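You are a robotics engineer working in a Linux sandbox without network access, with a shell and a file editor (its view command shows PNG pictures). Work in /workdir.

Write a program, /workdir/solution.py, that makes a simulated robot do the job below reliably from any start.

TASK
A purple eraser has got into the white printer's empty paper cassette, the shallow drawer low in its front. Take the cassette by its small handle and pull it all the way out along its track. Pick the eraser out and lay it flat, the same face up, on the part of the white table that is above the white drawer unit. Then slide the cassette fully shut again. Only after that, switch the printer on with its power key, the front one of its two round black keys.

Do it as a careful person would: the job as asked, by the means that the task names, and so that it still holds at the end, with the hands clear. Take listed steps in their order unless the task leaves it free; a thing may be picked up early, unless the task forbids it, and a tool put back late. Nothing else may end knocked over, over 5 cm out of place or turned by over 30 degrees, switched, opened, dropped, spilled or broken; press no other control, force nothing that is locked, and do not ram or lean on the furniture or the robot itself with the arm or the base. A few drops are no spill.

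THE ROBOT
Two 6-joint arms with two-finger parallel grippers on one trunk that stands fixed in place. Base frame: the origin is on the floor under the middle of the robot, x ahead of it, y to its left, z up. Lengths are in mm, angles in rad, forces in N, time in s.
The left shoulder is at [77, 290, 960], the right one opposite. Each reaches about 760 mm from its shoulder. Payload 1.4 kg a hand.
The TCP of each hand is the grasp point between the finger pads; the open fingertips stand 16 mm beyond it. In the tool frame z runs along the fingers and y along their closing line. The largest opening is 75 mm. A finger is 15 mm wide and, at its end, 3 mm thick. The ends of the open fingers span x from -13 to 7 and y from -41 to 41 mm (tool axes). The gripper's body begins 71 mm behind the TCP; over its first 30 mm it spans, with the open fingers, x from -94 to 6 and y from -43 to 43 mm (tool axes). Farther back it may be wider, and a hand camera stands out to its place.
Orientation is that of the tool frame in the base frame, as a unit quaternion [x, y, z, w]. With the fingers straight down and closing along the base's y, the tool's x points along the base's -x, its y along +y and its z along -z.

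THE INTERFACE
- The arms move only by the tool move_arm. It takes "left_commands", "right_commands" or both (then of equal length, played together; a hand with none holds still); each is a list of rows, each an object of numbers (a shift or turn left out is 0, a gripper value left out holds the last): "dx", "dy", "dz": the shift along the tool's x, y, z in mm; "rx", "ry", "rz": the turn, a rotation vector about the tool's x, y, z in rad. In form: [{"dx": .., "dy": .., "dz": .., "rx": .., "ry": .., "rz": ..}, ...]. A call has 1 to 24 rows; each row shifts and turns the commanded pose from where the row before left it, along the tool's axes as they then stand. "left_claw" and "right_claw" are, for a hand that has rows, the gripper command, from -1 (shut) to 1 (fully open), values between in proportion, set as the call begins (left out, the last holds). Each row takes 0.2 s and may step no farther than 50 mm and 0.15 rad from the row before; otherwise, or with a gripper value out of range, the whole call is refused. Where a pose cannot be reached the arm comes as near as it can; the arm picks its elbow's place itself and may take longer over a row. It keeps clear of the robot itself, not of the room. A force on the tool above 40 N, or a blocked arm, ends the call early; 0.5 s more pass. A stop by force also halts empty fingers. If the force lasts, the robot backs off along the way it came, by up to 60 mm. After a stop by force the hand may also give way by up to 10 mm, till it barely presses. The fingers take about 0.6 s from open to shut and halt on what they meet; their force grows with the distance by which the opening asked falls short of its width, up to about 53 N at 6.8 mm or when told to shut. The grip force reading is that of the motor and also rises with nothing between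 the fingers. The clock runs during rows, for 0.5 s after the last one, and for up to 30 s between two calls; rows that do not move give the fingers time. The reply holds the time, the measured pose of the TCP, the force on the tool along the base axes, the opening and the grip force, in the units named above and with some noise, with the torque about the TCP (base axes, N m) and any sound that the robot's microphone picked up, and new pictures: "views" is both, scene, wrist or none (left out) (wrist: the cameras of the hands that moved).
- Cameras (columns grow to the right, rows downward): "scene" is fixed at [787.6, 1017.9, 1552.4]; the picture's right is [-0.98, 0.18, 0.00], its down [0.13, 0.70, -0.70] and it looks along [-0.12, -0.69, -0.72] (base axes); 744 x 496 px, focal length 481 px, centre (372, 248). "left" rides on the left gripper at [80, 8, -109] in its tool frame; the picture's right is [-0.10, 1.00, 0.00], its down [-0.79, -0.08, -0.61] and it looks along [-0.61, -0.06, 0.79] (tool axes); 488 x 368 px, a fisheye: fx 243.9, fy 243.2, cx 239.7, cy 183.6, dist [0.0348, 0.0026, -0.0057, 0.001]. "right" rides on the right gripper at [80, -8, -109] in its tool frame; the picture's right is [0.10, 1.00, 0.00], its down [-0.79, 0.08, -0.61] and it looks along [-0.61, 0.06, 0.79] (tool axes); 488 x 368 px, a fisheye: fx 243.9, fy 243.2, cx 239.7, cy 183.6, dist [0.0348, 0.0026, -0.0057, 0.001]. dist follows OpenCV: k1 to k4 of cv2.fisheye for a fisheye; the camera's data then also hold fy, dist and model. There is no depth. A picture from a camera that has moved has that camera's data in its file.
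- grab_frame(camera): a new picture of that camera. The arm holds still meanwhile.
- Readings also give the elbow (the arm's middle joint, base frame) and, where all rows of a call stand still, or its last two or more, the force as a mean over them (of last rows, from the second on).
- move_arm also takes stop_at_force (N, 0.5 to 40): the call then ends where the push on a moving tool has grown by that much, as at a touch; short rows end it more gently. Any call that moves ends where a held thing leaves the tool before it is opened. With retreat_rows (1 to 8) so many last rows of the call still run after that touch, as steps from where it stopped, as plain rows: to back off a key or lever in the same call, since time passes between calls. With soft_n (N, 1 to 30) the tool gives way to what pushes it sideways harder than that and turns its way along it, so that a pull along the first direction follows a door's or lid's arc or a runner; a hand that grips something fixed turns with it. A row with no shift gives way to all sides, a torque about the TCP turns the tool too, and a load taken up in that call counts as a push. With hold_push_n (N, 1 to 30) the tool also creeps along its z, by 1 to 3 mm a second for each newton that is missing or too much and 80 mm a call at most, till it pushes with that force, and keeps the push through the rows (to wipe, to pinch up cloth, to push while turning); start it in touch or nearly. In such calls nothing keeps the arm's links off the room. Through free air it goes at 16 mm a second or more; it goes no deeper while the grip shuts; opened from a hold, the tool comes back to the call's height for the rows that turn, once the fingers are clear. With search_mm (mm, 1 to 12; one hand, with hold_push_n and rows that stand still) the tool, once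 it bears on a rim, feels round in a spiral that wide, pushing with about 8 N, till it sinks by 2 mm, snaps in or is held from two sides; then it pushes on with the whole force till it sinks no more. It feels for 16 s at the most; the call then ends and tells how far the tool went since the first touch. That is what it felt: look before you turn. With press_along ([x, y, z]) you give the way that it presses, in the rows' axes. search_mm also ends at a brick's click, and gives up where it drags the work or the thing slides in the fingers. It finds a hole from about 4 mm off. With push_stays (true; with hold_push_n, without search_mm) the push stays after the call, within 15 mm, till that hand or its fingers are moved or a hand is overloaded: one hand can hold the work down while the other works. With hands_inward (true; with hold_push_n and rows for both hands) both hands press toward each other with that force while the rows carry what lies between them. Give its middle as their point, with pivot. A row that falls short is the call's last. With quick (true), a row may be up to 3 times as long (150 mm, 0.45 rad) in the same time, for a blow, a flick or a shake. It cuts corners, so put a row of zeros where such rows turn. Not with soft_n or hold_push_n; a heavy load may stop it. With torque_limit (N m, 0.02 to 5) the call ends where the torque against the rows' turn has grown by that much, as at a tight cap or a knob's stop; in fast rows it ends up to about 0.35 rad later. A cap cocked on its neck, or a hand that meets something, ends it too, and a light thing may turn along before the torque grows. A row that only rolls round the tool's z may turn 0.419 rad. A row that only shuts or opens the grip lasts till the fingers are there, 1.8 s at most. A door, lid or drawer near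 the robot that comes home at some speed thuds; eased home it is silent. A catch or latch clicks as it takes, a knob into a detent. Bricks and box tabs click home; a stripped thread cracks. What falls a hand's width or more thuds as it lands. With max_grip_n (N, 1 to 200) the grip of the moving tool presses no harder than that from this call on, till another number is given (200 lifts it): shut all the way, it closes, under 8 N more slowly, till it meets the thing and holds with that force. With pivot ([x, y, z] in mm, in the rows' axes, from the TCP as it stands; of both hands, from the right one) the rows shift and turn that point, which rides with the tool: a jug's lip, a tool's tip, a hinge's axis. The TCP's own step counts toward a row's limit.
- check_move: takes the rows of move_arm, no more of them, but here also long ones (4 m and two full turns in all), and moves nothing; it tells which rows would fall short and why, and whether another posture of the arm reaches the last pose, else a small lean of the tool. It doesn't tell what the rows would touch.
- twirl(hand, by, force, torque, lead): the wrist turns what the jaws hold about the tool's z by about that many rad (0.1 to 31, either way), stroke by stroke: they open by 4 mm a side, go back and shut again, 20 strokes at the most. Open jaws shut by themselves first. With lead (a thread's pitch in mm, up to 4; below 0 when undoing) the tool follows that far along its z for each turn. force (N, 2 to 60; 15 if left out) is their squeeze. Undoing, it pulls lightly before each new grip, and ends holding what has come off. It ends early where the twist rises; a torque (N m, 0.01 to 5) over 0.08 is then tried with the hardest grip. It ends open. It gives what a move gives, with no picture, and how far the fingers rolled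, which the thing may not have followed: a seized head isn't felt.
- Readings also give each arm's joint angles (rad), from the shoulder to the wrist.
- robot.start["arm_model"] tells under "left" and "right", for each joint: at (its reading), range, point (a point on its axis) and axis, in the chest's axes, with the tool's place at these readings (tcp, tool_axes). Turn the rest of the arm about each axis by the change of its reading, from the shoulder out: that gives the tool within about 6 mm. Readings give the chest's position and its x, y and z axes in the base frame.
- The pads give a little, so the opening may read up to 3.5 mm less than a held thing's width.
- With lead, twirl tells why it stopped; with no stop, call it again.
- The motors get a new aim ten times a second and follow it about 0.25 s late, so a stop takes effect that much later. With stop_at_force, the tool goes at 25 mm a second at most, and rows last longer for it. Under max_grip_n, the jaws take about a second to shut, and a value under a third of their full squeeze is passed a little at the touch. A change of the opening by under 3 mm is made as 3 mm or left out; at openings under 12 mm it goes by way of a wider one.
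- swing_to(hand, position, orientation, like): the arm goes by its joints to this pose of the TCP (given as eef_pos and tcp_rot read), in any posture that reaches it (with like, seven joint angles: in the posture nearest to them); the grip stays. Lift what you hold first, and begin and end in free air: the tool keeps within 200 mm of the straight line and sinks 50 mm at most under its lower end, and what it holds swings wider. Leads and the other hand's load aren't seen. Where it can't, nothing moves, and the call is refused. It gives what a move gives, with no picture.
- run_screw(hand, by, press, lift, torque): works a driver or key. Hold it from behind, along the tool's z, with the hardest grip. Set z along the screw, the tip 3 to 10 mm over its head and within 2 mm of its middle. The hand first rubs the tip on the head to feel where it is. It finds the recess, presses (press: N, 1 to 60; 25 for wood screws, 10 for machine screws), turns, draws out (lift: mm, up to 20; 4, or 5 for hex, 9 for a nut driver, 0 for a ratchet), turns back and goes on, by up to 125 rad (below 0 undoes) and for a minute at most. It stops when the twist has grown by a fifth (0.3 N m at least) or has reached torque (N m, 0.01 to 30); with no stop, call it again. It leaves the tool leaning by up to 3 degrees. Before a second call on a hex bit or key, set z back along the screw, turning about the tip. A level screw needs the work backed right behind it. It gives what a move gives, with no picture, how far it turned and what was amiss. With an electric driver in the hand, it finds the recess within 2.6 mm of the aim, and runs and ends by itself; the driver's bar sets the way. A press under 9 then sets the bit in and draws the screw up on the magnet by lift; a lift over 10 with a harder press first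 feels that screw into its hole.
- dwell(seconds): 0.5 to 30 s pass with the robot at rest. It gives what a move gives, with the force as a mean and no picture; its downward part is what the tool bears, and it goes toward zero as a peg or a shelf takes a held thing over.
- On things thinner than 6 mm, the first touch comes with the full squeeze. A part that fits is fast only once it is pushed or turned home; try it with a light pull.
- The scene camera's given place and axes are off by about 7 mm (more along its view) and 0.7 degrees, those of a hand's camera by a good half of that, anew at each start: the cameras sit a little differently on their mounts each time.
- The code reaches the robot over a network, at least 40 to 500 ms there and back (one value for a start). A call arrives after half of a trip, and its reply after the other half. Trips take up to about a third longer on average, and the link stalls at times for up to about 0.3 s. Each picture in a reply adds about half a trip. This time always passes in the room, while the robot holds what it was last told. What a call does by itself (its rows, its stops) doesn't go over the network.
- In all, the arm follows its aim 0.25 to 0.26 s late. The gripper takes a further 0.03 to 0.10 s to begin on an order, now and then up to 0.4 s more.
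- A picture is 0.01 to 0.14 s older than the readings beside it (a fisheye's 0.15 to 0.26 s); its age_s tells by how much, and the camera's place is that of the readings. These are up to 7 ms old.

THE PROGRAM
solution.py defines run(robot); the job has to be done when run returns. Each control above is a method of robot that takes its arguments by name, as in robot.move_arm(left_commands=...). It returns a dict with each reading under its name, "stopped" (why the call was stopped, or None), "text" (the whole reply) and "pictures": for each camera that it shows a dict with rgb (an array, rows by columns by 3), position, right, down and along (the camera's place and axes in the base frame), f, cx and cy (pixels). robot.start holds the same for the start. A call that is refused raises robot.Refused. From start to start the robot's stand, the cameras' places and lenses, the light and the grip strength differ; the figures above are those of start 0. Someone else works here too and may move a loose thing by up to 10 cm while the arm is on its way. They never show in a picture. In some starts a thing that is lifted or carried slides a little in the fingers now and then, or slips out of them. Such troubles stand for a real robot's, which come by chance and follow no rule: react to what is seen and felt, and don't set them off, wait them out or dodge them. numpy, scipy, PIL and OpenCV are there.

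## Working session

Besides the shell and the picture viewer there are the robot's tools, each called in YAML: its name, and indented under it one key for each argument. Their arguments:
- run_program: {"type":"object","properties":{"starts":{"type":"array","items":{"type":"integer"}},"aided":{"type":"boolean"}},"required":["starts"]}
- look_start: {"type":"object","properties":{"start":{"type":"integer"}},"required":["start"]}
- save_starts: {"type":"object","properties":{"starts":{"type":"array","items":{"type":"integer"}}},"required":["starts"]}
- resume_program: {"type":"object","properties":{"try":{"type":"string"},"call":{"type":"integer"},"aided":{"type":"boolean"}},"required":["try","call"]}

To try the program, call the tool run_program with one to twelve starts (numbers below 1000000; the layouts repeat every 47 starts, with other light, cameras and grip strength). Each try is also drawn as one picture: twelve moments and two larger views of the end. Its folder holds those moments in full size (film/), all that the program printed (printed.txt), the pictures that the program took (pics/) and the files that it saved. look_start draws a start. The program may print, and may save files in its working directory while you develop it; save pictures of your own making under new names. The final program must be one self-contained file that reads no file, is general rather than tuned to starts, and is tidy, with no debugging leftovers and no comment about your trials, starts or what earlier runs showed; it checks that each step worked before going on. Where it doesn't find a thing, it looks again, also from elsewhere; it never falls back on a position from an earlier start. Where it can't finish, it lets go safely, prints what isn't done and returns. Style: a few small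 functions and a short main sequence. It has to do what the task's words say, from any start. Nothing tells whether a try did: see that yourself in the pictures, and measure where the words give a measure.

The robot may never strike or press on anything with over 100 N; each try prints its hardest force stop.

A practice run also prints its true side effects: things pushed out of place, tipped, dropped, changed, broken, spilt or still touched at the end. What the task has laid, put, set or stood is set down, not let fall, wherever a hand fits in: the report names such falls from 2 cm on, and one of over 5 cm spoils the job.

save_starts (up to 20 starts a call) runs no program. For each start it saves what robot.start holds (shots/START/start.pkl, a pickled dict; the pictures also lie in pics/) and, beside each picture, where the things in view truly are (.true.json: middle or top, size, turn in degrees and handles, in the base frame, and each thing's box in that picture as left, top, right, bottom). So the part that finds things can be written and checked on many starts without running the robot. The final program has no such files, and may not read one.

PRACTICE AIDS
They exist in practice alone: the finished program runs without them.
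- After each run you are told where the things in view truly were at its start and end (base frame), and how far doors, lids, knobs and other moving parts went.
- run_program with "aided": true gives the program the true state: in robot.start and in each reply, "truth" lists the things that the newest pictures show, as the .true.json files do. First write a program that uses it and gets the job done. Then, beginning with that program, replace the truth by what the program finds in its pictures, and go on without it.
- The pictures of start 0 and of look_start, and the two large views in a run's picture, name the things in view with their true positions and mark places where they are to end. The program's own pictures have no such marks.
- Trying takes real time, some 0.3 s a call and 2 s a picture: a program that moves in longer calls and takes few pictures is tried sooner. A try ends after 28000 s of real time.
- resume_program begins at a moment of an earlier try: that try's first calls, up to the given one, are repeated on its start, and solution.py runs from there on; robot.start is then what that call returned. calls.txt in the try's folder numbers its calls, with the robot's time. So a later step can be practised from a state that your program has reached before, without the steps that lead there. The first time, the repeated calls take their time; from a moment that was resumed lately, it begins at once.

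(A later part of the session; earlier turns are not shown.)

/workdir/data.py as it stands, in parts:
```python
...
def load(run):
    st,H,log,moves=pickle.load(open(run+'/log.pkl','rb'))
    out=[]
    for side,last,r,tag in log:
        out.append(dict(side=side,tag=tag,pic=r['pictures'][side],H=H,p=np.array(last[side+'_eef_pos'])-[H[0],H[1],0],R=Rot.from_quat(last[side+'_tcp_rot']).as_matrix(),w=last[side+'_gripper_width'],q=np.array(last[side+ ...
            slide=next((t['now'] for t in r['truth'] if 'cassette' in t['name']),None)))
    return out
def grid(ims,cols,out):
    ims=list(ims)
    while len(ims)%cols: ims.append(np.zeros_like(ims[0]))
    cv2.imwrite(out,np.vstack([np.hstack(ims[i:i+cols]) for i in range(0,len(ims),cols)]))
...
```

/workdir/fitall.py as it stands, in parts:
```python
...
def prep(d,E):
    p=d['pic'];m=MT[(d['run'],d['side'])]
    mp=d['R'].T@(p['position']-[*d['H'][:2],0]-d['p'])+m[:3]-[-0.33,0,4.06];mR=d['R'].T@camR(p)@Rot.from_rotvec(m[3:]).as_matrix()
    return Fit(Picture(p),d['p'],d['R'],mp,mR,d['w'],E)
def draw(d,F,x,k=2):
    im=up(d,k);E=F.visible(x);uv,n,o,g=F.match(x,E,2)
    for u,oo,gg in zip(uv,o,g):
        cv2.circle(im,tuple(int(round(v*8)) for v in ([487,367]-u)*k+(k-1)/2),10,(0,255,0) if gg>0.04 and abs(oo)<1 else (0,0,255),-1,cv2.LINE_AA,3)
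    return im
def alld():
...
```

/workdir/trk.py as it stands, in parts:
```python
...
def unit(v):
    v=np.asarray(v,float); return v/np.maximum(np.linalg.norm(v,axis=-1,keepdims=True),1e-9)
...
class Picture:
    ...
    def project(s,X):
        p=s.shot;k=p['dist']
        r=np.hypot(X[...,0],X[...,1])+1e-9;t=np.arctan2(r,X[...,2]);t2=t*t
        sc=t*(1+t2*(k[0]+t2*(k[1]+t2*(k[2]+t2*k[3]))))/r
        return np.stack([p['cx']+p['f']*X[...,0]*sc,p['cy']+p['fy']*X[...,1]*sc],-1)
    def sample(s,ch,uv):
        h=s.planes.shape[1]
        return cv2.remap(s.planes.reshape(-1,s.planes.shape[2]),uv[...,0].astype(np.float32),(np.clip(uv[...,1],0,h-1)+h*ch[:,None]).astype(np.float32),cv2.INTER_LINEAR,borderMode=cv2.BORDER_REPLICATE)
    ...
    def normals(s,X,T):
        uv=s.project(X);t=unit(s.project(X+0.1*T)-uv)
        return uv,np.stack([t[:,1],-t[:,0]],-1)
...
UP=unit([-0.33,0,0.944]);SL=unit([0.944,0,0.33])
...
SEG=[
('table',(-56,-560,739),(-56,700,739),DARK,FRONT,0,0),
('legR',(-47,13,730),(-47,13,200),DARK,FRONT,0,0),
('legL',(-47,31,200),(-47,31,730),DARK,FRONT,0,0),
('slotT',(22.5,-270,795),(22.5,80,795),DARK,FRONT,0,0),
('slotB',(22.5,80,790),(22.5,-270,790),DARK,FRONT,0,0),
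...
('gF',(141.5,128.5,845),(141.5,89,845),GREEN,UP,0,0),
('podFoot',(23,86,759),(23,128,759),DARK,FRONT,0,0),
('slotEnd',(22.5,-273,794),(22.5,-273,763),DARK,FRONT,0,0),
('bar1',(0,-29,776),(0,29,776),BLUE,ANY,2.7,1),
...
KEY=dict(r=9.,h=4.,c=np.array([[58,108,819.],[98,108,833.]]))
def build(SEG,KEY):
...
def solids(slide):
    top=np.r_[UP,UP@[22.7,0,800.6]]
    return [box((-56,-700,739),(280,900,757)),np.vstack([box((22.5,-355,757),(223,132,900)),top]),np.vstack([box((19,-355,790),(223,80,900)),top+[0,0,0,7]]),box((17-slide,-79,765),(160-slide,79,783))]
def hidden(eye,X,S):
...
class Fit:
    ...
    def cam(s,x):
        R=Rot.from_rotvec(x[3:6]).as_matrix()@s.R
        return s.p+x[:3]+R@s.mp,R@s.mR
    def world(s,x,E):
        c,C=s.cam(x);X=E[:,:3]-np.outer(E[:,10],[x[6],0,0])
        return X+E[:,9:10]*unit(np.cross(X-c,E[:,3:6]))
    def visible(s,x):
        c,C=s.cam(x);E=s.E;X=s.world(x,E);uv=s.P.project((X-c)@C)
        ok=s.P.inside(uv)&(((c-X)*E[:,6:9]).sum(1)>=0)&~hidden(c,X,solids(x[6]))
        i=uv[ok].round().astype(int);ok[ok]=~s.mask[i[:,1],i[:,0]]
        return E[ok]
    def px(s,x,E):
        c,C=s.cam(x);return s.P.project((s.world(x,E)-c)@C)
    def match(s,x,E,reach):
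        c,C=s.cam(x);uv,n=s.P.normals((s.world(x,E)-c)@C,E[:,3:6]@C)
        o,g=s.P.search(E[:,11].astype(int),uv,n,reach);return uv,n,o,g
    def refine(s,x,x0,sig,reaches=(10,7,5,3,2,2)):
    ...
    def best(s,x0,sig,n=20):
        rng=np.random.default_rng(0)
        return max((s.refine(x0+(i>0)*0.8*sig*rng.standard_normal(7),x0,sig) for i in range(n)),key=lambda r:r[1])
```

```bash
cd /workdir; cat fitall.py; echo ------; cat data.py; echo ------; cat solution.py; echo -----; cat kin.py; echo ----; cat geo.py; echo ----; cat sheet.py
```

```text
from data import *
from trk import *
import time
np.set_printoptions(precision=1,suppress=True,linewidth=150)
MT=pickle.load(open('mounts.pkl','rb'))
def prep(d,E):
    p=d['pic'];m=MT[(d['run'],d['side'])]
    mp=d['R'].T@(p['position']-[*d['H'][:2],0]-d['p'])+m[:3]-[-0.33,0,4.06];mR=d['R'].T@camR(p)@Rot.from_rotvec(m[3:]).as_matrix()
    return Fit(Picture(p),d['p'],d['R'],mp,mR,d['w'],E)
def draw(d,F,x,k=2):
    im=up(d,k);E=F.visible(x);uv,n,o,g=F.match(x,E,2)
    for u,oo,gg in zip(uv,o,g):
        cv2.circle(im,tuple(int(round(v*8)) for v in ([487,367]-u)*k+(k-1)/2),10,(0,255,0) if gg>0.04 and abs(oo)<1 else (0,0,255),-1,cv2.LINE_AA,3)
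    return im
def alld():
    DD=[]
    for s in range(8):
        D=load(f'runs/007_start{s}');sl=0
        for d in D:
            if d['slide'] is None: d['slide']=sl
            sl=d['slide']
        DD+=[d for d in D if d['tag']!='l_goal60']
    return DD
if __name__=='__main__':
    DD=alld();E=build(SEG,KEY);res=[];t=time.time()
    for d in DD:
        F=prep(d,E);x,sc,fr=F.best(np.r_[np.zeros(6),d['slide']],np.array([7,7,7,.04,.04,.04,.3]),20)
        res.append((x,sc,fr))
        if d['run'][-1] in'02': print(d['run'][-1],d['tag'],x[:3],np.degrees(x[3:6]),round(sc),round(fr,2))
    print(time.time()-t,len(DD))
    pickle.dump(res,open('poses.pkl','wb'))
------
from geo import *
import glob
def load(run):
    st,H,log,moves=pickle.load(open(run+'/log.pkl','rb'))
    out=[]
    for side,last,r,tag in log:
        out.append(dict(side=side,tag=tag,pic=r['pictures'][side],H=H,p=np.array(last[side+'_eef_pos'])-[H[0],H[1],0],R=Rot.from_quat(last[side+'_tcp_rot']).as_matrix(),w=last[side+'_gripper_width'],q=np.array(last[side+'_joint angles']),run=run,truth=r['truth'],
            slide=next((t['now'] for t in r['truth'] if 'cassette' in t['name']),None)))
    return out
def grid(ims,cols,out):
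    ims=list(ims)
    while len(ims)%cols: ims.append(np.zeros_like(ims[0]))
    cv2.imwrite(out,np.vstack([np.hstack(ims[i:i+cols]) for i in range(0,len(ims),cols)]))
def up(d,k=1,label=True):
    im=cv2.resize(d['pic']['rgb'][::-1,::-1,::-1],None,fx=k,fy=k,interpolation=cv2.INTER_CUBIC)
    if label: cv2.putText(im,d['run'].split('/')[-1]+' '+d['tag'],(5,15),0,0.5,(0,255,255),1)
    return im
------
import numpy as np, pickle
from scipy.spatial.transform import Rotation as Rot
np.set_printoptions(precision=1,suppress=True,linewidth=150)
DOWN = np.diag([-1.,1,-1])
def ori(pitch=0, yaw=0, roll=0):
    return Rot.from_euler('z',yaw,degrees=True).as_matrix() @ Rot.from_euler('y',-pitch,degrees=True).as_matrix() @ DOWN @ Rot.from_euler('z',roll,degrees=True).as_matrix()
log=[];moves=[]
class Arm:
    def __init__(s, robot, side):
        s.r=robot; s.side=side; s.last=robot.start
        s.p,s.R=s.read()
    def read(s):
        return np.array(s.last[s.side+'_eef_pos']), Rot.from_quat(s.last[s.side+'_tcp_rot']).as_matrix()
    def go(s,p,R,step=30,claw=None,still=0,**kw):
        p=np.array(p,float)
        rv=Rot.from_matrix(s.R.T@R).as_rotvec()
        n=int(max(1,np.ceil(np.linalg.norm(p-s.p)/step),np.ceil(np.linalg.norm(rv)/0.12)))
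        rows=[];Rc=s.R
        for i in range(n):
            d=Rc.T@(p-s.p)/n
            rows.append(dict(zip(['dx','dy','dz','rx','ry','rz'],map(float,[*d,*(rv/n)]))))
            Rc=Rc@Rot.from_rotvec(rv/n).as_matrix()
        rows+=[{'dx':0.}]*still
        if claw is not None: kw[s.side+'_claw']=claw/37.5-1
        for i in range(0,len(rows),24):
            s.last=s.r.move_arm(**{s.side+'_commands':rows[i:i+24]},**kw)
        s.p,s.R=p,R
        q,Q=s.read(); moves.append((s.side,p,R,s.last))
        if s.last['stopped']: s.p,s.R=q,Q
        s.note(s.side,'cmd',p,'err',(q-p).round(1),np.degrees(Rot.from_matrix(Q@R.T).as_rotvec()).round(1),s.last['stopped'],s.last[s.side+'_contact_force'],s.last[s.side+'_joint angles'],s.last[s.side+'_gripper_width'],s.last[s.side+'_grip_force'])
        return s.last
    def note(s,*a): print(*a,file=open('moves.txt','a'))
    def shot(s,tag=''):
        r=s.r.grab_frame(camera=s.side); log.append((s.side,s.last,r,tag)); return r

def run(robot):
    T={t['name']:t for t in robot.start['truth']}
    H=np.array(T['printer paper cassette']['handles'][0])
    R=Arm(robot,'right');L=Arm(robot,'left')
    L.go([330,300,980],ori(),step=45)
    G=ori(45,0,90)
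    R.go([440,-100,950],ori(25,0,0),step=45,still=1); R.shot('survey0')
    R.go([450,-110,930],ori(40,0,85),step=45,still=1); R.shot('survey1')
    R.go(H-G[:,2]*80,G,claw=24,still=1); R.shot('near80')
    off=np.zeros(3)
    R.go(H-G[:,2]*35+off,G,step=10); off+=H-G[:,2]*35-R.read()[0]; R.shot('near35')
    R.go(H-G[:,2]*8+off,G,step=6,stop_at_force=12); R.shot('near8')
    R.go(R.p,G,claw=0,still=3); R.shot('held')
    R.go(R.p+[-138,0,0],G,step=9); R.shot('pulled')
    R.go(R.p+[8,0,0],G,step=9)
    R.go(R.p,G,claw=24,still=3)
    R.go(R.p-G[:,2]*50,G); R.shot('back')
    R.go(H+[-90,0,100],G,claw=75,still=1); R.shot('over')
    E=H+[-60,0,0]
    R.go(E+[-10,0,70],ori(35,0,0),still=1); R.shot('r_er70')
    R.go(E+[0,0,35],ori(35,0,0),still=1); R.shot('r_er35')
    R.go(E+[-30,0,100],ori(35,0,0),step=45)
    K=H+[58,108,43]
    if H[1]<-110:
        R.go(K+[-70,-30,70],ori(55,25,0),step=45,claw=0,still=1); R.shot('r_key70')
        R.go(K+[-20,-8,35],ori(60,25,0),still=1); R.shot('r_key30')
    R.go([350,-300,950],ori(20),step=45)
    L.go(E+[-60,90,130],ori(45,-45),step=45,still=1); L.shot('l_er130')
    L.go(E+[-15,30,70],ori(57,-55),still=1); L.shot('l_er70')
    L.go(E+[-8,15,35],ori(57,-55),still=1); L.shot('l_er35')
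    L.go(E+[-30,60,120],ori(55,-45))
    L.go(H+[-50,430,150],ori(35,0),step=45,still=1); L.shot('l_goal150')
    L.go(H+[0,440,60],ori(55,0),still=1); L.shot('l_goal60')
    L.go(H+[-50,400,150],ori(45,0),step=45)
    L.go(K+[-70,30,70],ori(55,-25,0),step=45,claw=0,still=1); L.shot('l_key70')
    if H[1]>-110 or H[0]<640:
        L.go(K+[-20,8,35],ori(60,-25,0),still=1); L.shot('l_key30')
    pickle.dump((robot.start,H,log,moves),open('log.pkl','wb'))
-----
import numpy as np, pickle
from scipy.spatial.transform import Rotation as Rot
from scipy.optimize import least_squares
DOWN = np.diag([-1.,1,-1])
def ori(pitch=0, yaw=0, roll=0):
    return Rot.from_euler('z',yaw,degrees=True).as_matrix() @ Rot.from_euler('y',-pitch,degrees=True).as_matrix() @ DOWN @ Rot.from_euler('z',roll,degrees=True).as_matrix()
class Kin:
    def __init__(s,start,side):
        m=start['arm_model'][side]; k=[0,1,3,4,5,6]
        s.at=np.array(m['at'])[k]; s.rng=np.array(m['range'])[k]; s.pt=np.array(m['point'])[k]+[0,0,960]; s.ax=np.array(m['axis'])[k]
        s.ax/=np.linalg.norm(s.ax,axis=1)[:,None]
        s.tcp=np.array(m['tcp'])+[0,0,960]; s.R=Rot.from_matrix(np.array(m['tool_axes']).T).as_matrix()
    def fk(s,q,all=False):
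        R=np.eye(3);t=np.zeros(3);P=[];A=[]
        Q=Rot.from_rotvec(s.ax*(q-s.at)[:,None]).as_matrix()
        for i in range(6):
            P.append(R@s.pt[i]+t);A.append(R@s.ax[i])
            t=t+R@(s.pt[i]-Q[i]@s.pt[i]); R=R@Q[i]
        if all: return R@s.tcp+t,R@s.R,np.array(P),np.array(A)
        return R@s.tcp+t,R@s.R
    def ik(s,p,R,q0=None):
        def f(q):
            a,A=s.fk(q); return np.r_[a-p,200*Rot.from_matrix(A@R.T).as_rotvec()]
        r=least_squares(f,s.at if q0 is None else q0,bounds=s.rng.T)
        return r.x,np.linalg.norm(r.fun)
----
import numpy as np, cv2, pickle, json
from scipy.spatial.transform import Rotation as Rot
def camR(p): return np.array([p['right'],p['down'],p['along']]).T
def proj_cam(p,Xc):
    Xc=np.atleast_2d(Xc)
    if 'dist' in p:
        r=np.hypot(Xc[:,0],Xc[:,1]);t=np.arctan2(r,Xc[:,2]);k=p['dist']
        td=t*(1+k[0]*t**2+k[1]*t**4+k[2]*t**6+k[3]*t**8);s=td/np.maximum(r,1e-9)
        return np.c_[p['cx']+p['f']*Xc[:,0]*s,p['cy']+p['fy']*Xc[:,1]*s]
    return np.c_[p['cx']+p['f']*Xc[:,0]/Xc[:,2],p['cy']+p['f']*Xc[:,1]/Xc[:,2]]
def proj(p,X): return proj_cam(p,(np.atleast_2d(X)-p['position'])@camR(p))
def ray_cam(p,uv):
    uv=np.atleast_2d(uv).astype(float)
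    a=(uv[:,0]-p['cx'])/p['f'];b=(uv[:,1]-p['cy'])/p.get('fy',p['f'])
    if 'dist' in p:
        td=np.hypot(a,b);t=td.copy();k=p['dist']
        for _ in range(10): t=td/(1+k[0]*t**2+k[1]*t**4+k[2]*t**6+k[3]*t**8)
        s=np.sin(t)/np.maximum(td,1e-9);return np.c_[a*s,b*s,np.cos(t)]
    d=np.c_[a,b,np.ones(len(a))];return d/np.linalg.norm(d,axis=1)[:,None]
----
import sys,cv2,numpy as np,glob,os
def sheet(files,out,cols=4,scale=1.0,rot=True):
    ims=[]
    for f in files:
        im=cv2.imread(f)
        if rot and 'scene' not in f: im=im[::-1,::-1].copy()
        im=cv2.resize(im,(int(488*scale),int(368*scale)),interpolation=cv2.INTER_CUBIC)
        cv2.putText(im,'/'.join(f.split('/')[-3::2]),(5,15),0,0.45,(0,255,255),1)
        ims.append(im)
    while len(ims)%cols: ims.append(np.zeros_like(ims[0]))
    cv2.imwrite(out,np.vstack([np.hstack(ims[i:i+cols]) for i in range(0,len(ims),cols)]))
if __name__=='__main__':
    sheet(sys.argv[4:],sys.argv[1],int(sys.argv[2]),float(sys.argv[3]))
```

```bash
cd /workdir; cat fing.py; cat > ov.py <<'EOF'
from fitall import *
import sys
DD=alld();E=build(SEG,KEY);res=pickle.load(open('poses.pkl','rb'))
ims=[]
for d,r in zip(DD,res):
    if d['run'][-1]==sys.argv[1] and d['tag'] in sys.argv[2:]:
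        ims.append(draw(d,prep(d,E),r[0],2))
grid(ims,2,'pics/ov.png')
EOF
python3 ov.py 0 survey1 near35 over l_er70
```

```text
from data import *
from trk import *
from scipy.optimize import least_squares
np.set_printoptions(precision=2,suppress=True,linewidth=150)
DD=[d for s in range(8) for d in load(f'runs/007_start{s}') if d['tag'] in('l_goal60','l_goal150','l_key70','r_key70','survey0','r_er70','r_er35','near80')]
cams=sorted({(d['run'],d['side']) for d in DD})
for d in DD:
    d['P']=Picture(d['pic']);d['c']=cams.index((d['run'],d['side']))
    p=d['pic'];d['mp']=d['R'].T@(p['position']-[*d['H'][:2],0]-d['p']);d['mR']=d['R'].T@camR(p)
# polyline: outer shoulder, kink, tip outer, tip inner, pad corner, inner top
V=np.array([[5,22.3,-47.],[6,6.3,-11],[5,2.5,16],[5,0,16],[-7,0,15],[-44,0,-35]])
segs=[(0,1),(1,2),(2,3),(4,5)]
def pts(V,d,m):
    X=[];T=[]
    for sg in(1,-1):
        for k,(a,b) in enumerate(segs):
            t=np.linspace(.1,.9,10) if k!=2 else np.array([.4,.5,.6])
            if k==3 and d['w']<60: continue
            if k==2 and d['w']<10: continue
            A,B=[(V[i]+[0,max(d['w'],0)/2,0])*[1,sg,1] for i in(a,b)]
            X.append(A+t[:,None]*(B-A));T.append(np.tile(unit(B-A)*sg*SG,(len(t),1)))
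    R=d['mR']@Rot.from_rotvec(m[3:]).as_matrix()
    return (np.vstack(X)-d['mp']-m[:3])@R,np.vstack(T)@R
SG=-1
M=np.zeros((len(cams),6))
d=DD[0];X,T=pts(V,d,M[0]);uv,n=d['P'].normals(X,T)
if d['P'].search(np.zeros(len(X),int),uv,n,10)[1].mean()<d['P'].search(np.zeros(len(X),int),uv,-n,10)[1].mean(): SG=1
print('SG',SG)
V0=V.copy()
for reach in(14,10,8,6,4,3,2,2):
    obs=[]
    for d in DD:
        X,T=pts(V,d,M[d['c']]);uv,n=d['P'].normals(X,T);o,g=d['P'].search(np.zeros(len(X),int),uv,n,reach)
        obs.append((uv+o[:,None]*n,n,g>0.08))
    def f(x):
        V=x[:18].reshape(-1,3);M=x[18:].reshape(-1,6)
        r=[(((d['P'].project(pts(V,d,M[d['c']])[0])-u)*n).sum(1)*w) for d,(u,n,w) in zip(DD,obs)]
        return np.r_[np.concatenate(r),(M/[2.3,2.3,2.3,.004,.004,.004]).ravel()*0.7,((V-V0)/[[3,5,1],[3,3,5],[3,2,.05],[3,.05,.05],[3,.05,1],[8,.3,1]]).ravel(),(V[2,0]-V[3,0])*10]
    s=least_squares(f,np.r_[V.ravel(),M.ravel()],loss='soft_l1',f_scale=0.7,x_scale='jac',max_nfev=8)
    V=s.x[:18].reshape(-1,3);M=s.x[18:].reshape(-1,6);print(reach,np.median(np.abs(s.fun)),np.std(s.fun))
print(V);print(np.c_[M[:,:3],np.degrees(M[:,3:])])
pickle.dump({c:m for c,m in zip(cams,M)},open('mounts.pkl','wb'))
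ims=[]
for d in (DD[0],DD[6],DD[8],DD[1]):
    im=up(d,3)
    for u in d['P'].project(pts(V,d,M[d['c']])[0]): cv2.circle(im,tuple(int(round(v)) for v in ([487,367]-u)*3+1),2,(0,0,255),-1)
    ims.append(im[250:720,300:1200])
grid(ims,2,'pics/a.png')
```

View /workdir/pics/ov.png

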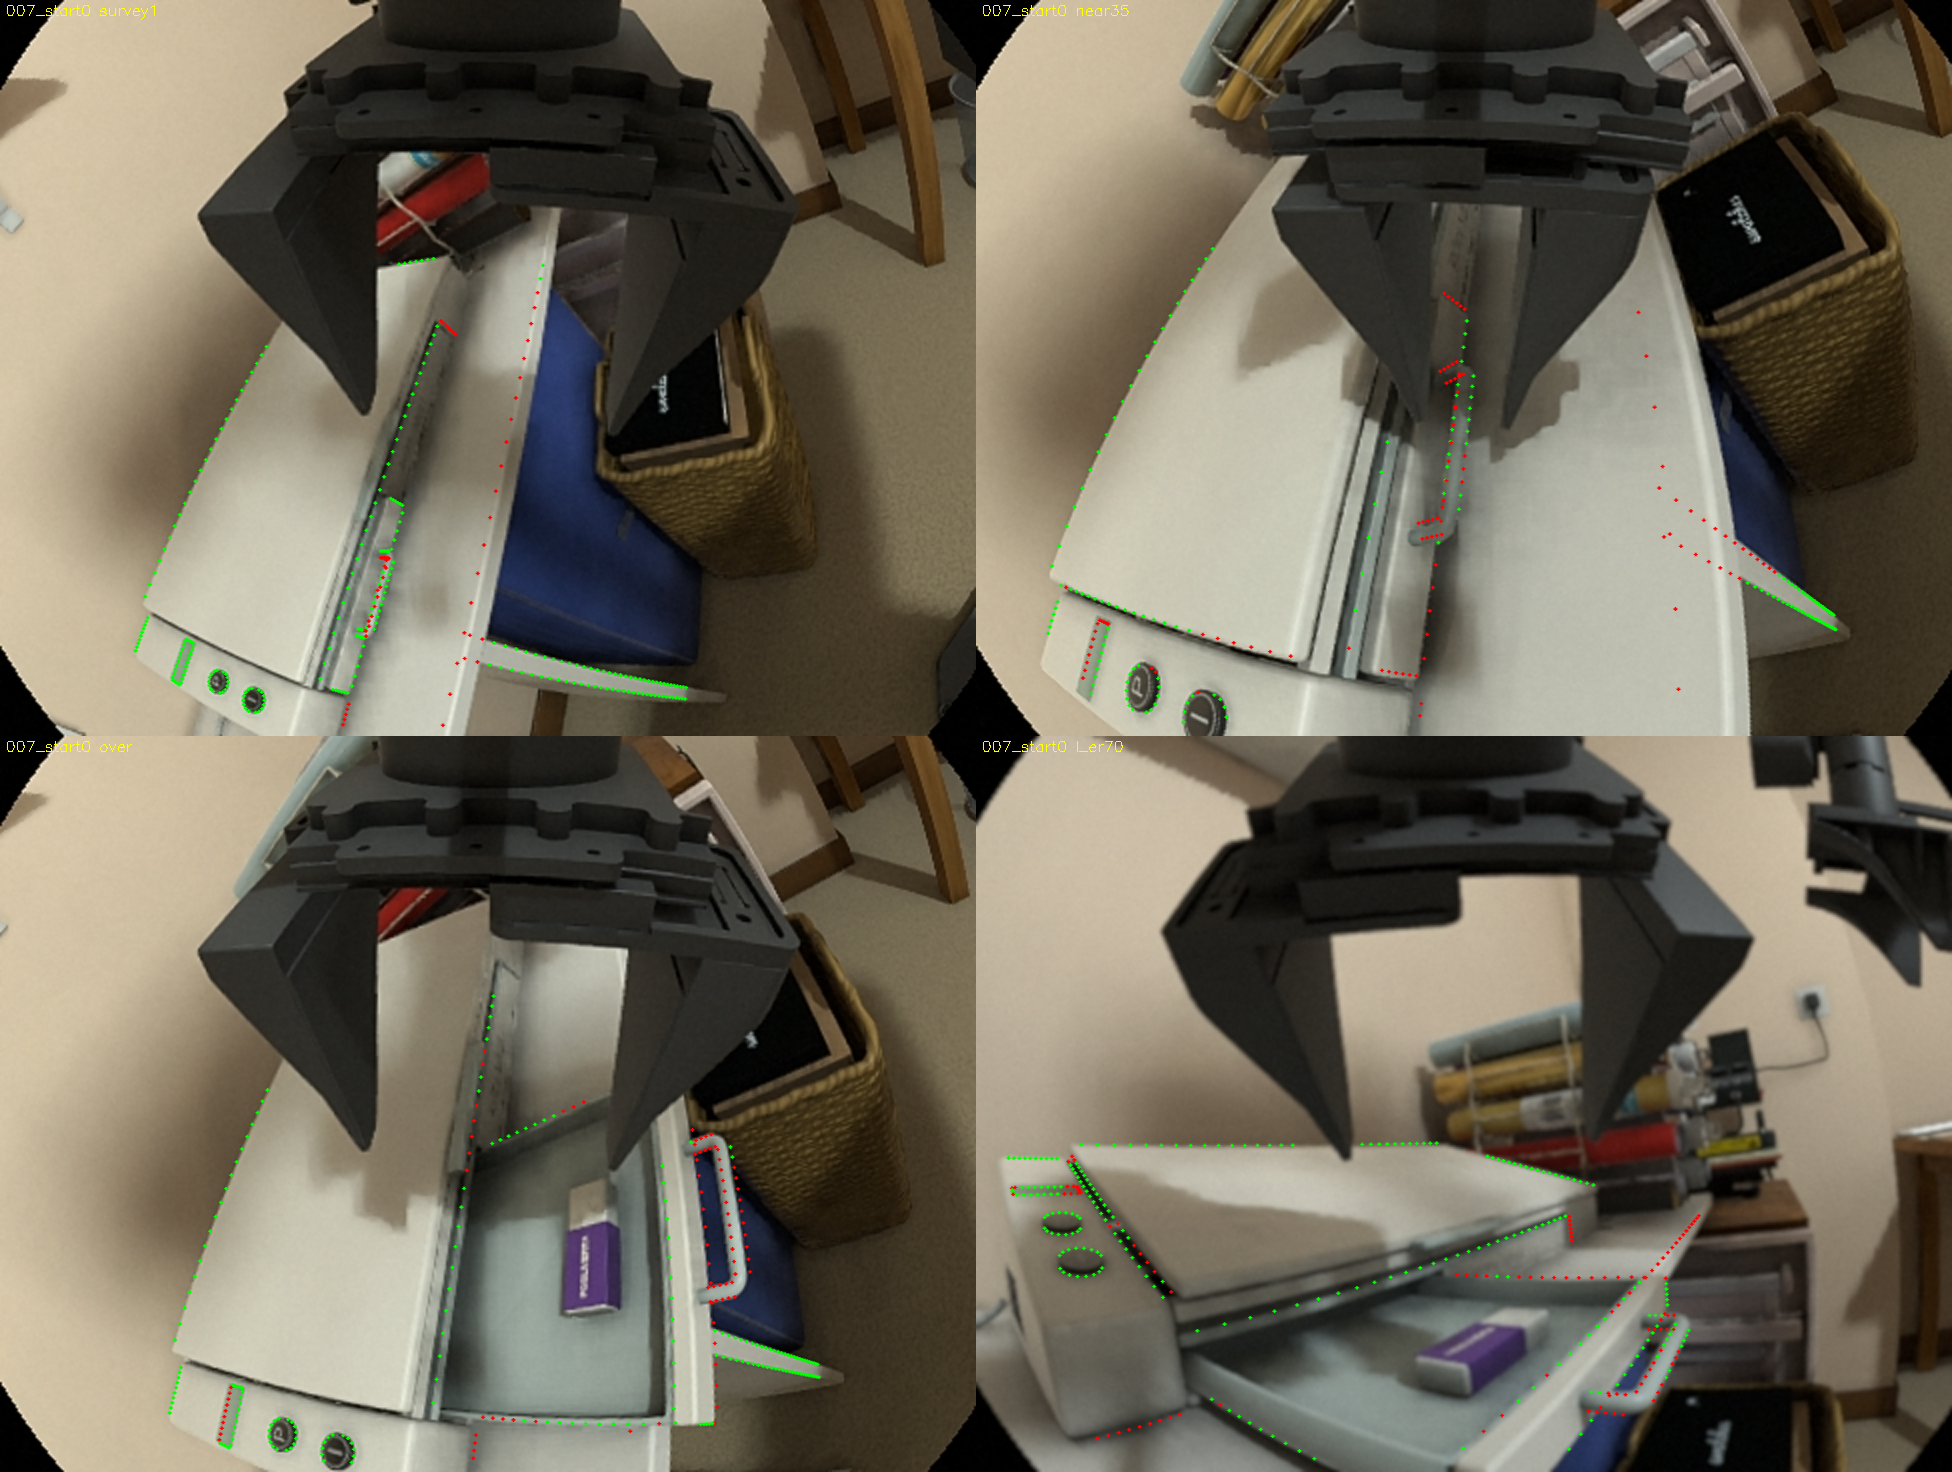

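```bash
cd /workdir; python3 - <<'EOF'
from data import *
import json
st=pickle.load(open('shots/0/start.pkl','rb'))
import glob
for f in sorted(glob.glob('shots/0/*true.json')+glob.glob('shots/0/pics/*true.json'))[:1]:
    print(f); 
D=load('runs/007_start0')
seen={}
for d in D:
    for t in d['truth']:
        seen[t['name']]=t
for n,t in seen.items():
    print({k:v for k,v in t.items() if k not in('box','boxes')})
EOF
```

```text
shots/0/pics/000_left.true.json
{'name': 'printer paper cassette', 'centre': [625.0, -83.0, 770.0], 'handles': [[541.0, -83.0, 776.0]], 'moves': 'slides', 'axis': [-1.0, 0.0, 0.0], 'now': 124.8, 'shut_open': [0.0, 125.0]}
{'name': 'white table', 'top': [750.0, 430.0, 757.0], 'size': [600.0, 280.0], 'yaw': -90.0}
{'name': 'printer power key', 'centre': [724.0, 25.0, 817.0], 'handles': [[724.0, 25.0, 819.0]], 'moves': 'slides', 'axis': [0.33, 0.0, -0.94], 'now': -0.0, 'shut_open': [0.0, 2.0]}
{'name': 'printer print key', 'centre': [764.0, 25.0, 831.0], 'handles': [[764.0, 25.0, 833.0]], 'moves': 'slides', 'axis': [0.33, 0.0, -0.94], 'now': -0.0, 'shut_open': [0.0, 2.0]}
{'name': 'printer lid', 'centre': [784.0, -220.0, 842.0], 'handles': [[676.0, -180.0, 805.0]], 'moves': 'turns', 'axis': [0.0, 1.0, 0.0], 'pivot': [890.0, -200.0, 877.0], 'now': -0.0, 'shut_open': [0.0, 85.0]}
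{'name': 'hole punch lever', 'centre': [710.0, 212.0, 815.0], 'handles': [[684.0, 216.0, 829.0]], 'moves': 'turns', 'axis': [-0.17, -0.98, 0.0], 'pivot': [748.0, 205.0, 791.0], 'now': -0.0, 'shut_open': [0.0, 16.0]}
{'name': 'roll end cap', 'centre': [581.0, -636.0, 917.0], 'size': [46.0, 46.0, 36.0], 'yaw': -90.0, 'tilt': 90, 'foot_top_z': [894.0, 940.0]}
{'name': 'transfer printer', 'centre': [795.0, -194.0, 813.0], 'size': [488.0, 219.0, 112.0], 'yaw': -90.0, 'tilt': 0, 'foot_top_z': [757.0, 869.0]}
{'name': 'hole punch', 'centre': [720.0, 210.0, 776.0], 'size': [115.0, 105.0, 38.0], 'yaw': -100.0, 'tilt': 0, 'foot_top_z': [757.0, 795.0]}
{'name': 'hamper lid', 'centre': [806.0, -338.0, 682.0], 'size': [432.0, 272.0, 44.0], 'yaw': -90.0, 'tilt': 0, 'foot_top_z': [660.0, 704.0]}
{'name': 'transfer printer cord', 'centre': [919.0, 166.0, 790.0], 'corners': [[948.0, 216.0, 811.0], [944.0, 217.0, 783.0], [880.0, 54.0, 777.0], [880.0, 54.0, 777.0]], 'top_z': 890.0}
{'name': 'glitter gold vinyl roll', 'centre': [746.0, -502.0, 908.0], 'size': [40.0, 41.0, 315.0], 'yaw': -90.0, 'tilt': 90, 'foot_top_z': [887.0, 928.0]}
{'name': 'matt red vinyl roll', 'centre': [758.0, -505.0, 851.0], 'size': [38.0, 39.0, 315.0], 'yaw': -90.0, 'tilt': 90, 'foot_top_z': [832.0, 871.0]}
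{'name': 'transfer printer plug', 'centre': [958.0, 210.0, 920.0], 'size': [36.0, 40.0, 43.0], 'yaw': -90.0, 'tilt': 90, 'foot_top_z': [900.0, 940.0]}
{'name': 'gloss black vinyl roll', 'centre': [770.0, -511.0, 786.0], 'size': [38.0, 39.0, 315.0], 'yaw': -90.0, 'tilt': 90, 'foot_top_z': [767.0, 806.0]}
{'name': 'swatch book cover', 'centre': [561.0, -441.0, 524.0], 'handles': [[561.0, -539.0, 524.0]], 'moves': 'turns', 'axis': [-1.0, 0.0, 0.0], 'pivot': [561.0, -341.0, 524.0], 'now': -0.0, 'shut_open': [0.0, 180.0]}
{'name': 'eraser', 'centre': [607.0, -83.0, 775.0], 'size': [62.0, 22.0, 12.0], 'yaw': -90.0, 'tilt': 0, 'foot_top_z': [769.0, 781.0]}
{'name': 'swatch book', 'centre': [561.0, -441.0, 509.0], 'size': [200.0, 160.0, 27.0], 'yaw': -90.0, 'tilt': 0, 'foot_top_z': [496.0, 523.0]}
{'name': 'stapler arm', 'centre': [800.0, 398.0, 798.0], 'handles': [[795.0, 439.0, 813.0]], 'moves': 'turns', 'axis': [-0.99, -0.14, 0.0], 'pivot': [808.0, 341.0, 781.0], 'now': -0.0, 'shut_open': [0.0, 9.0]}
{'name': 'stapler', 'centre': [800.0, 400.0, 773.0], 'size': [150.0, 38.0, 32.0], 'yaw': -82.0, 'tilt': 0, 'foot_top_z': [757.0, 789.0]}
{'name': 'sticky notes', 'centre': [905.0, 390.0, 762.0], 'size': [76.0, 76.0, 10.0], 'yaw': -85.0, 'tilt': 0, 'foot_top_z': [757.0, 767.0]}
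{'name': 'transfer paper stack', 'centre': [780.0, 645.0, 785.0], 'size': [146.0, 95.0, 8.0], 'yaw': -90.0, 'tilt': 0, 'foot_top_z': [781.0, 789.0]}
{'name': 'box of coloured card', 'centre': [780.0, 645.0, 769.0], 'size': [215.0, 300.0, 24.0], 'yaw': -90.0, 'tilt': 0, 'foot_top_z': [757.0, 781.0]}
{'name': 'top white drawer unit drawer', 'centre': [702.0, 350.0, 557.0], 'handles': [[547.0, 350.0, 570.0]], 'moves': 'slides', 'axis': [-1.0, 0.0, 0.0], 'now': 0.0, 'shut_open': [0.0, 265.0]}
```

```bash
cd /workdir; cat > heat.py <<'EOF'
from fitall import *
import sys
def basis(T):
    T=unit(T);a=unit(np.cross([0,1,0],T)) if abs(T[1])<0.9 else np.array([1.,0,0])
    b=np.array([0,1.,0]) if abs(T[1])<0.9 else np.array([0,0,1.])
    if a[np.abs(a).argmax()]<0:a=-a
    return a,b
def heat(FX,seg,span,step,chs=None):
    E0=build([seg],dict(c=[]));a,b=basis(E0[0,3:6]);o=np.arange(-span,span+1e-6,step)
    tot=np.zeros((len(o),len(o)));cnt=0
    D=o[:,None,None]*b+o[None,:,None]*a
    for F,x in FX:
        F.E=E0;E=F.visible(x)
        if len(E)<2: continue
        c,C=F.cam(x);X=F.world(x,E);_,n=F.P.normals((X-c)@C,E[:,3:6]@C)
        uv=F.P.project((X[:,None,None]+D-c)@C).reshape(len(E),-1,2);ch=E[:,11].astype(int)
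        g=F.P.sample(ch,uv+0.5*n[:,None])-F.P.sample(ch,uv-0.5*n[:,None])
        tot+=np.tanh(g/0.15).mean(0).reshape(tot.shape);cnt+=1
    tot/=max(cnt,1);i=np.unravel_index(tot.argmax(),tot.shape)
    im=np.clip(128+tot*200,0,255).astype(np.uint8)[::-1];im=cv2.cvtColor(cv2.resize(im,(240,240),interpolation=cv2.INTER_NEAREST),cv2.COLOR_GRAY2BGR)
    cv2.circle(im,(120,120),3,(0,0,255),1);cv2.putText(im,f'{seg[0]} {span} n={cnt}',(3,14),0,0.5,(0,255,255),1)
    return im,D[i],tot[i],cnt
if __name__=='__main__':
    DD=alld();E=build([s for s in SEG if s[0] not in('table','legR','legL')],KEY);res=[]
    for d in DD:
        F=prep(d,E);res.append((F,)+F.best(np.r_[np.zeros(6),d['slide']],np.array([8,8,8,.045,.045,.045,.3]),30))
    FX=[(r[0],r[1]) for r in res if r[3]>0.42];print(len(FX))
    ims=[]
    for s in SEG:
        sp=30 if s[0] in('table','legR','legL') else 8
        im,D,v,c=heat(FX,s,sp,sp/24);ims.append(im);print(s[0],D,round(v,2),c)
    grid(ims,7,'pics/a.png')
EOF
time python3 heat.py
```

```text
115
table [-22.5   0.    2.5] 0.54 100
legR [-8.8  1.2  0. ] 0.59 87
legL [-8.8  1.2  0. ] 0.47 84
slotT [-8. -0. -8.] 0.0 0
slotB [-0.3 -0.  -0. ] 0.72 115
gapLid [-0.7 -0.   1.9] 0.84 50
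gapPod [-0.2  1.   0.6] 0.9 44
lidBack [-0. -0. -0.] 0.56 112
podBack [-2. -0. -0.] 0.38 92
lidRight [-0.2  1.   0.6] 0.97 58
gR [ 0. -0. -0.] 0.26 96
gB [2. 0. 1.] 0.34 99
gL [ 0.  -0.3 -0. ] 0.29 67
gF [-0.  -0.  -0.3] 0.35 97
podFoot [-1.3  0.   4. ] 0.54 102
slotEnd [6. 3. 0.] 0.36 60
bar1 [-0.7  0.   0.7] 0.27 96
bar2 [-1.  0.  1.] 0.17 95
postL1 [-0.  -0.   0.7] 0.19 96
postL2 [ 0.  -0.   1.3] 0.16 96
postR1 [0.  0.3 1.3] 0.21 83
postR2 [0.  2.3 3.3] 0.05 85
panelLow [ 0.3  0.  -0. ] 0.42 100
panelRear [-0.  -0.  -0.3] 0.64 41
panelEndR [-0.3  0.3  0. ] 0.44 76
panelEndL [-0. -0. -0.] 0.69 95
wallR [ 0.  -0.  -0.3] 0.22 46
wallLlow [ 0.   0.3 -0. ] 0.71 30
real	0m50.224s
user	0m49.919s
sys	0m0.491s
```

View /workdir/pics/a.png

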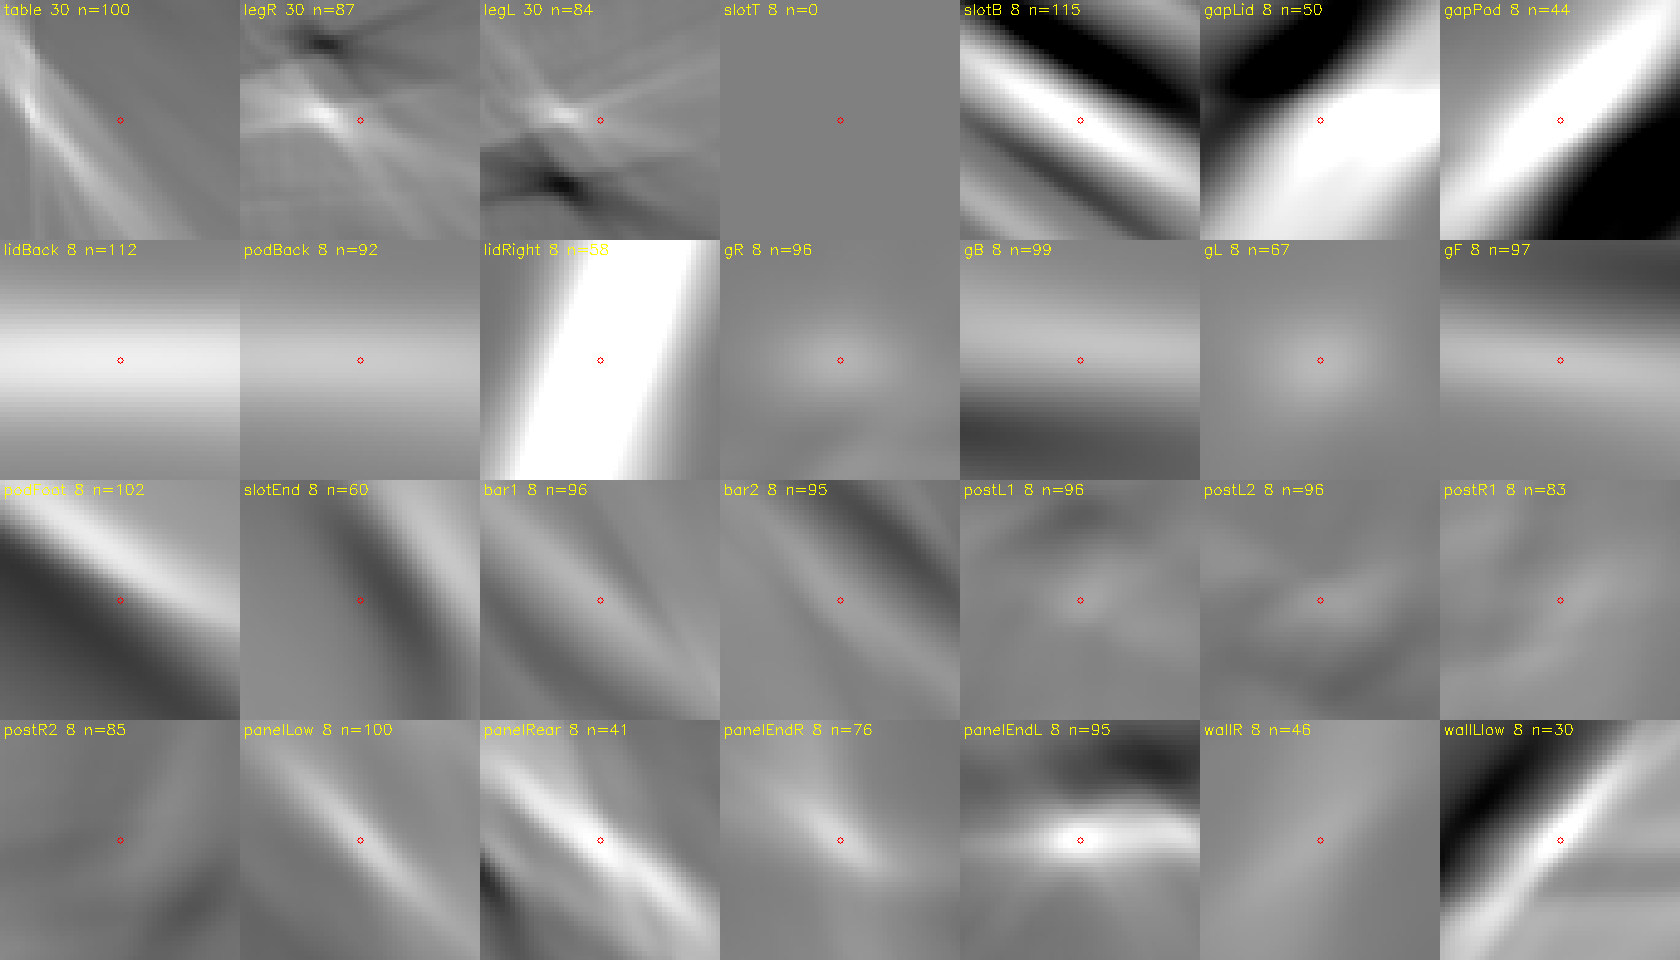

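```bash
cd /workdir; sed -i "s/('table',(-56,-560,739),(-56,700,739)/('table',(-78.5,-560,741.5),(-78.5,700,741.5)/; s/('legR',(-47,13,730),(-47,13,200)/('legR',(-56,14,730),(-56,14,200)/; s/('legL',(-47,31,200),(-47,31,730)/('legL',(-56,32,200),(-56,32,730)/; s/box((-56,-700,739),(280,900,757))/box((-78,-700,741),(280,900,757))/; s/('slotEnd',(22.5,-273,794),(22.5,-273,763)/('slotEnd',(28,-270,788),(28,-270,763)/; s/('podFoot',(23,86,759),(23,128,759)/('podFoot',(23,86,762),(23,128,762)/; /^('slotT'/d" trk.py
cat > ba.py <<'EOF'
from fitall import *
from heat import basis
import scipy.sparse as sp, scipy.sparse.linalg as spl, copy,sys
SIG=np.array([9,9,9,.05,.05,.05,.3])
def ba(Fs,xs,x0s,SEG,KEY,use,iters=(4,3,3,2,2,2),prior=3.0):
    SEG=[list(s) for s in SEG];KEY=copy.deepcopy(KEY);ns=len(SEG);tot=np.zeros(2*ns+5)
    B=[basis(np.subtract(s[2],s[1])) for s in SEG]
    for reach in iters:
        E=build(SEG,KEY);Hm=np.zeros((2*ns+5,)*2);gm=np.zeros(2*ns+5);st=np.zeros((ns+2,3))
        for i,F in enumerate(Fs):
            F.E=E;xs[i],sc,fr=F.refine(xs[i],x0s[i],SIG,(reach,reach))
            if not use[i]: continue
            x=xs[i];V=F.visible(x);uv,n,o,g=F.match(x,V,reach);k=V[:,12].astype(int)
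            J=np.array([((F.px(x+d,V)-uv)*n).sum(1) for d in np.diag(SIG*1e-3)]).T*1e3
            G=np.array([((F.px(x,V+np.r_[d,np.zeros(10)])-uv)*n).sum(1) for d in np.eye(3)*.01]).T*100
            M=np.zeros((len(V),2*ns+5))
            for j,kk in enumerate(k):
                if kk<ns: M[j,2*kk:2*kk+2]=G[j]@B[kk][0],G[j]@B[kk][1]
                else:
                    out=V[j,6:9]*(1 if kk>ns else -1);M[j,2*ns]=G[j]@out
                    if kk>ns: M[j,2*ns+1]=-G[j]@UP
                    M[j,2*ns+2:]=G[j]*(1 if V[j,0]>78 else -1)*0.5
            w=np.tanh(np.maximum(g-0.015,0)/0.06)/(1+(o/(0.3*reach))**2)/(0.5*reach)**2
            A=J.T@(J*w[:,None])+np.eye(7);C=J.T@(M*w[:,None]);b=J.T@(w*o)-(x-x0s[i])/SIG
            Hm+=M.T@(M*w[:,None])-C.T@np.linalg.solve(A,C);gm+=M.T@(w*o)-C.T@np.linalg.solve(A,b)
            good=np.tanh(np.maximum(g-0.015,0)/0.06)*np.exp(-0.5*(o/0.9)**2)
            np.add.at(st,k,np.c_[np.ones(len(k)),good,good*o*o])
        pr=np.ones(2*ns+5)*30/prior**2;pr[-3:]=30/.3**2
        for j,s in enumerate(SEG):
            if s[0][:3] in('bar',): pr[2*j:2*j+2]=30/.3**2
        d=np.linalg.solve(Hm+np.diag(pr),gm-pr*tot)*1.3;tot+=d
        for j,s in enumerate(SEG):
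            o=d[2*j]*B[j][0]+d[2*j+1]*B[j][1];s[1]=np.add(s[1],o);s[2]=np.add(s[2],o)
        KEY['r']+=d[2*ns];KEY['h']+=d[2*ns+1];KEY['c']=KEY['c']+np.outer([-.5,.5],d[-3:])
        print(reach,round(st[:,1].sum()/st[:,0].sum(),3),np.abs(d).max().round(2))
    for j,s in enumerate(SEG): print(s[0],s[1],s[2],tot[2*j:2*j+2],int(st[j,0]),round(st[j,1]/max(st[j,0],1),2),round((st[j,2]/max(st[j,1],1e-9))**.5,2))
    print(KEY,st[-2:,1]/st[-2:,0])
    return SEG,KEY
if __name__=='__main__':
    DD=alld();E=build(SEG,KEY);Fs=[prep(d,E) for d in DD];x0s=[np.r_[np.zeros(6),d['slide']] for d in DD]
    res=[F.best(x0,SIG,40) for F,x0 in zip(Fs,x0s)]
    xs=[r[0] for r in res];use=[r[2]>0.45 and 'goal' not in d['tag'] for r,d in zip(res,DD)];print(sum(use))
    S,K=ba(Fs,xs,x0s,SEG,KEY,use,(4,3,3,3,2,2,2,2,2,2))
    pickle.dump((S,K,xs),open('model.pkl','wb'))
EOF
time python3 ba.py
```

```text
127
4 0.664 2.56
3 0.709 0.37
3 0.71 0.15
3 0.711 0.11
2 0.712 0.48
2 0.713 0.07
2 0.714 0.06
2 0.714 0.04
2 0.714 0.03
2 0.714 0.04
table [ -78.5 -560.   741.5] [-78.5 700.  741.5] [ 0. -0.] 1624 0.78 0.43
legR [-55.3  14.8 730. ] [-55.3  14.8 200. ] [0.7 0.8] 2284 0.91 0.21
legL [-55.5  32.9 200. ] [-55.5  32.9 730. ] [0.5 0.9] 2281 0.79 0.22
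slotB [ 22.8  80.  790. ] [  22.8 -270.   790. ] [0.3 0. ] 2596 0.85 0.32
gapLid [ 23.1  80.9 806.5] [219.1  80.9 875. ] [2.7 0.9] 1197 0.84 0.33
gapPod [219.6  83.8 870.2] [ 25.6  83.8 803.2] [1.3 0.8] 841 0.89 0.36
lidBack [ 223.8 -350.   881. ] [223.8  78.  881. ] [0.8 1. ] 2555 0.81 0.24
podBack [222.3  88.  870.7] [222.3 128.  870.7] [-0.7  0.7] 845 0.56 0.4
lidRight [ 159.  -355.6  859.8] [  21.  -355.6  811.8] [ 3.  -0.6] 833 0.97 0.21
gR [141.5  88.5 845.1] [153.5  88.5 849.3] [ 0.1 -0.5] 537 0.44 0.29
gB [155.1  89.  850.7] [155.1 128.5 850.7] [1.6 1.5] 914 0.54 0.29
gL [153.4 127.7 849.6] [141.4 127.7 845.4] [ 0.4 -0.8] 330 0.45 0.3
gF [141.2 128.5 845.3] [141.2  89.  845.3] [-0.3  0.3] 922 0.55 0.25
podFoot [ 23.   86.  762.5] [ 23.  128.  762.5] [0.  0.5] 827 0.76 0.39
slotEnd [  28. -270.  788.] [  28. -270.  763.] [0. 0.] 0 0.0 0.0
bar1 [  0.2 -29.  776.2] [  0.2  29.  776.2] [0.2 0.2] 1216 0.41 0.6
bar2 [ -0.2  29.  775.9] [ -0.2 -29.  775.9] [-0.2 -0.1] 1218 0.44 0.48
postL1 [  3.   32.7 776.5] [ 15.   32.7 776.5] [0.5 0.7] 580 0.35 0.51
postL2 [ 15.   33.1 776.2] [  3.   33.1 776.2] [0.2 1.1] 580 0.31 0.57
postR1 [  3.  -32.2 776.4] [ 15.  -32.2 776.4] [ 0.4 -0.2] 440 0.34 0.53
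postR2 [ 15.  -31.5 777.4] [  3.  -31.5 777.4] [1.4 0.5] 467 0.17 0.65
panelLow [ 16.8 -77.  765.9] [ 16.8  77.  765.9] [-0.2  0.9] 1981 0.6 0.35
panelRear [ 24.9  77.  783.5] [ 24.9 -77.  783.5] [-1.1  0.5] 650 0.74 0.5
panelEndR [ 16.4 -78.4 782. ] [ 16.4 -78.4 766. ] [-0.6  0.6] 492 0.6 0.31
panelEndL [ 17.6  79.9 766. ] [ 17.6  79.9 782. ] [0.6 0.9] 665 0.83 0.32
wallR [ 30.  -78.6 781.1] [140.  -78.6 781.1] [-0.9 -0.6] 598 0.33 0.53
wallLlow [ 30.   79.3 766.3] [140.   79.3 766.3] [0.3 1.3] 348 0.93 0.19
{'r': np.float64(9.45901759803476), 'h': np.float64(3.333030032749978), 'c': array([[ 58., 108., 819.],
       [ 98., 108., 833.]])} [0.9 1. ]
real	1m10.815s
user	1m19.591s
sys	0m0.551s
```

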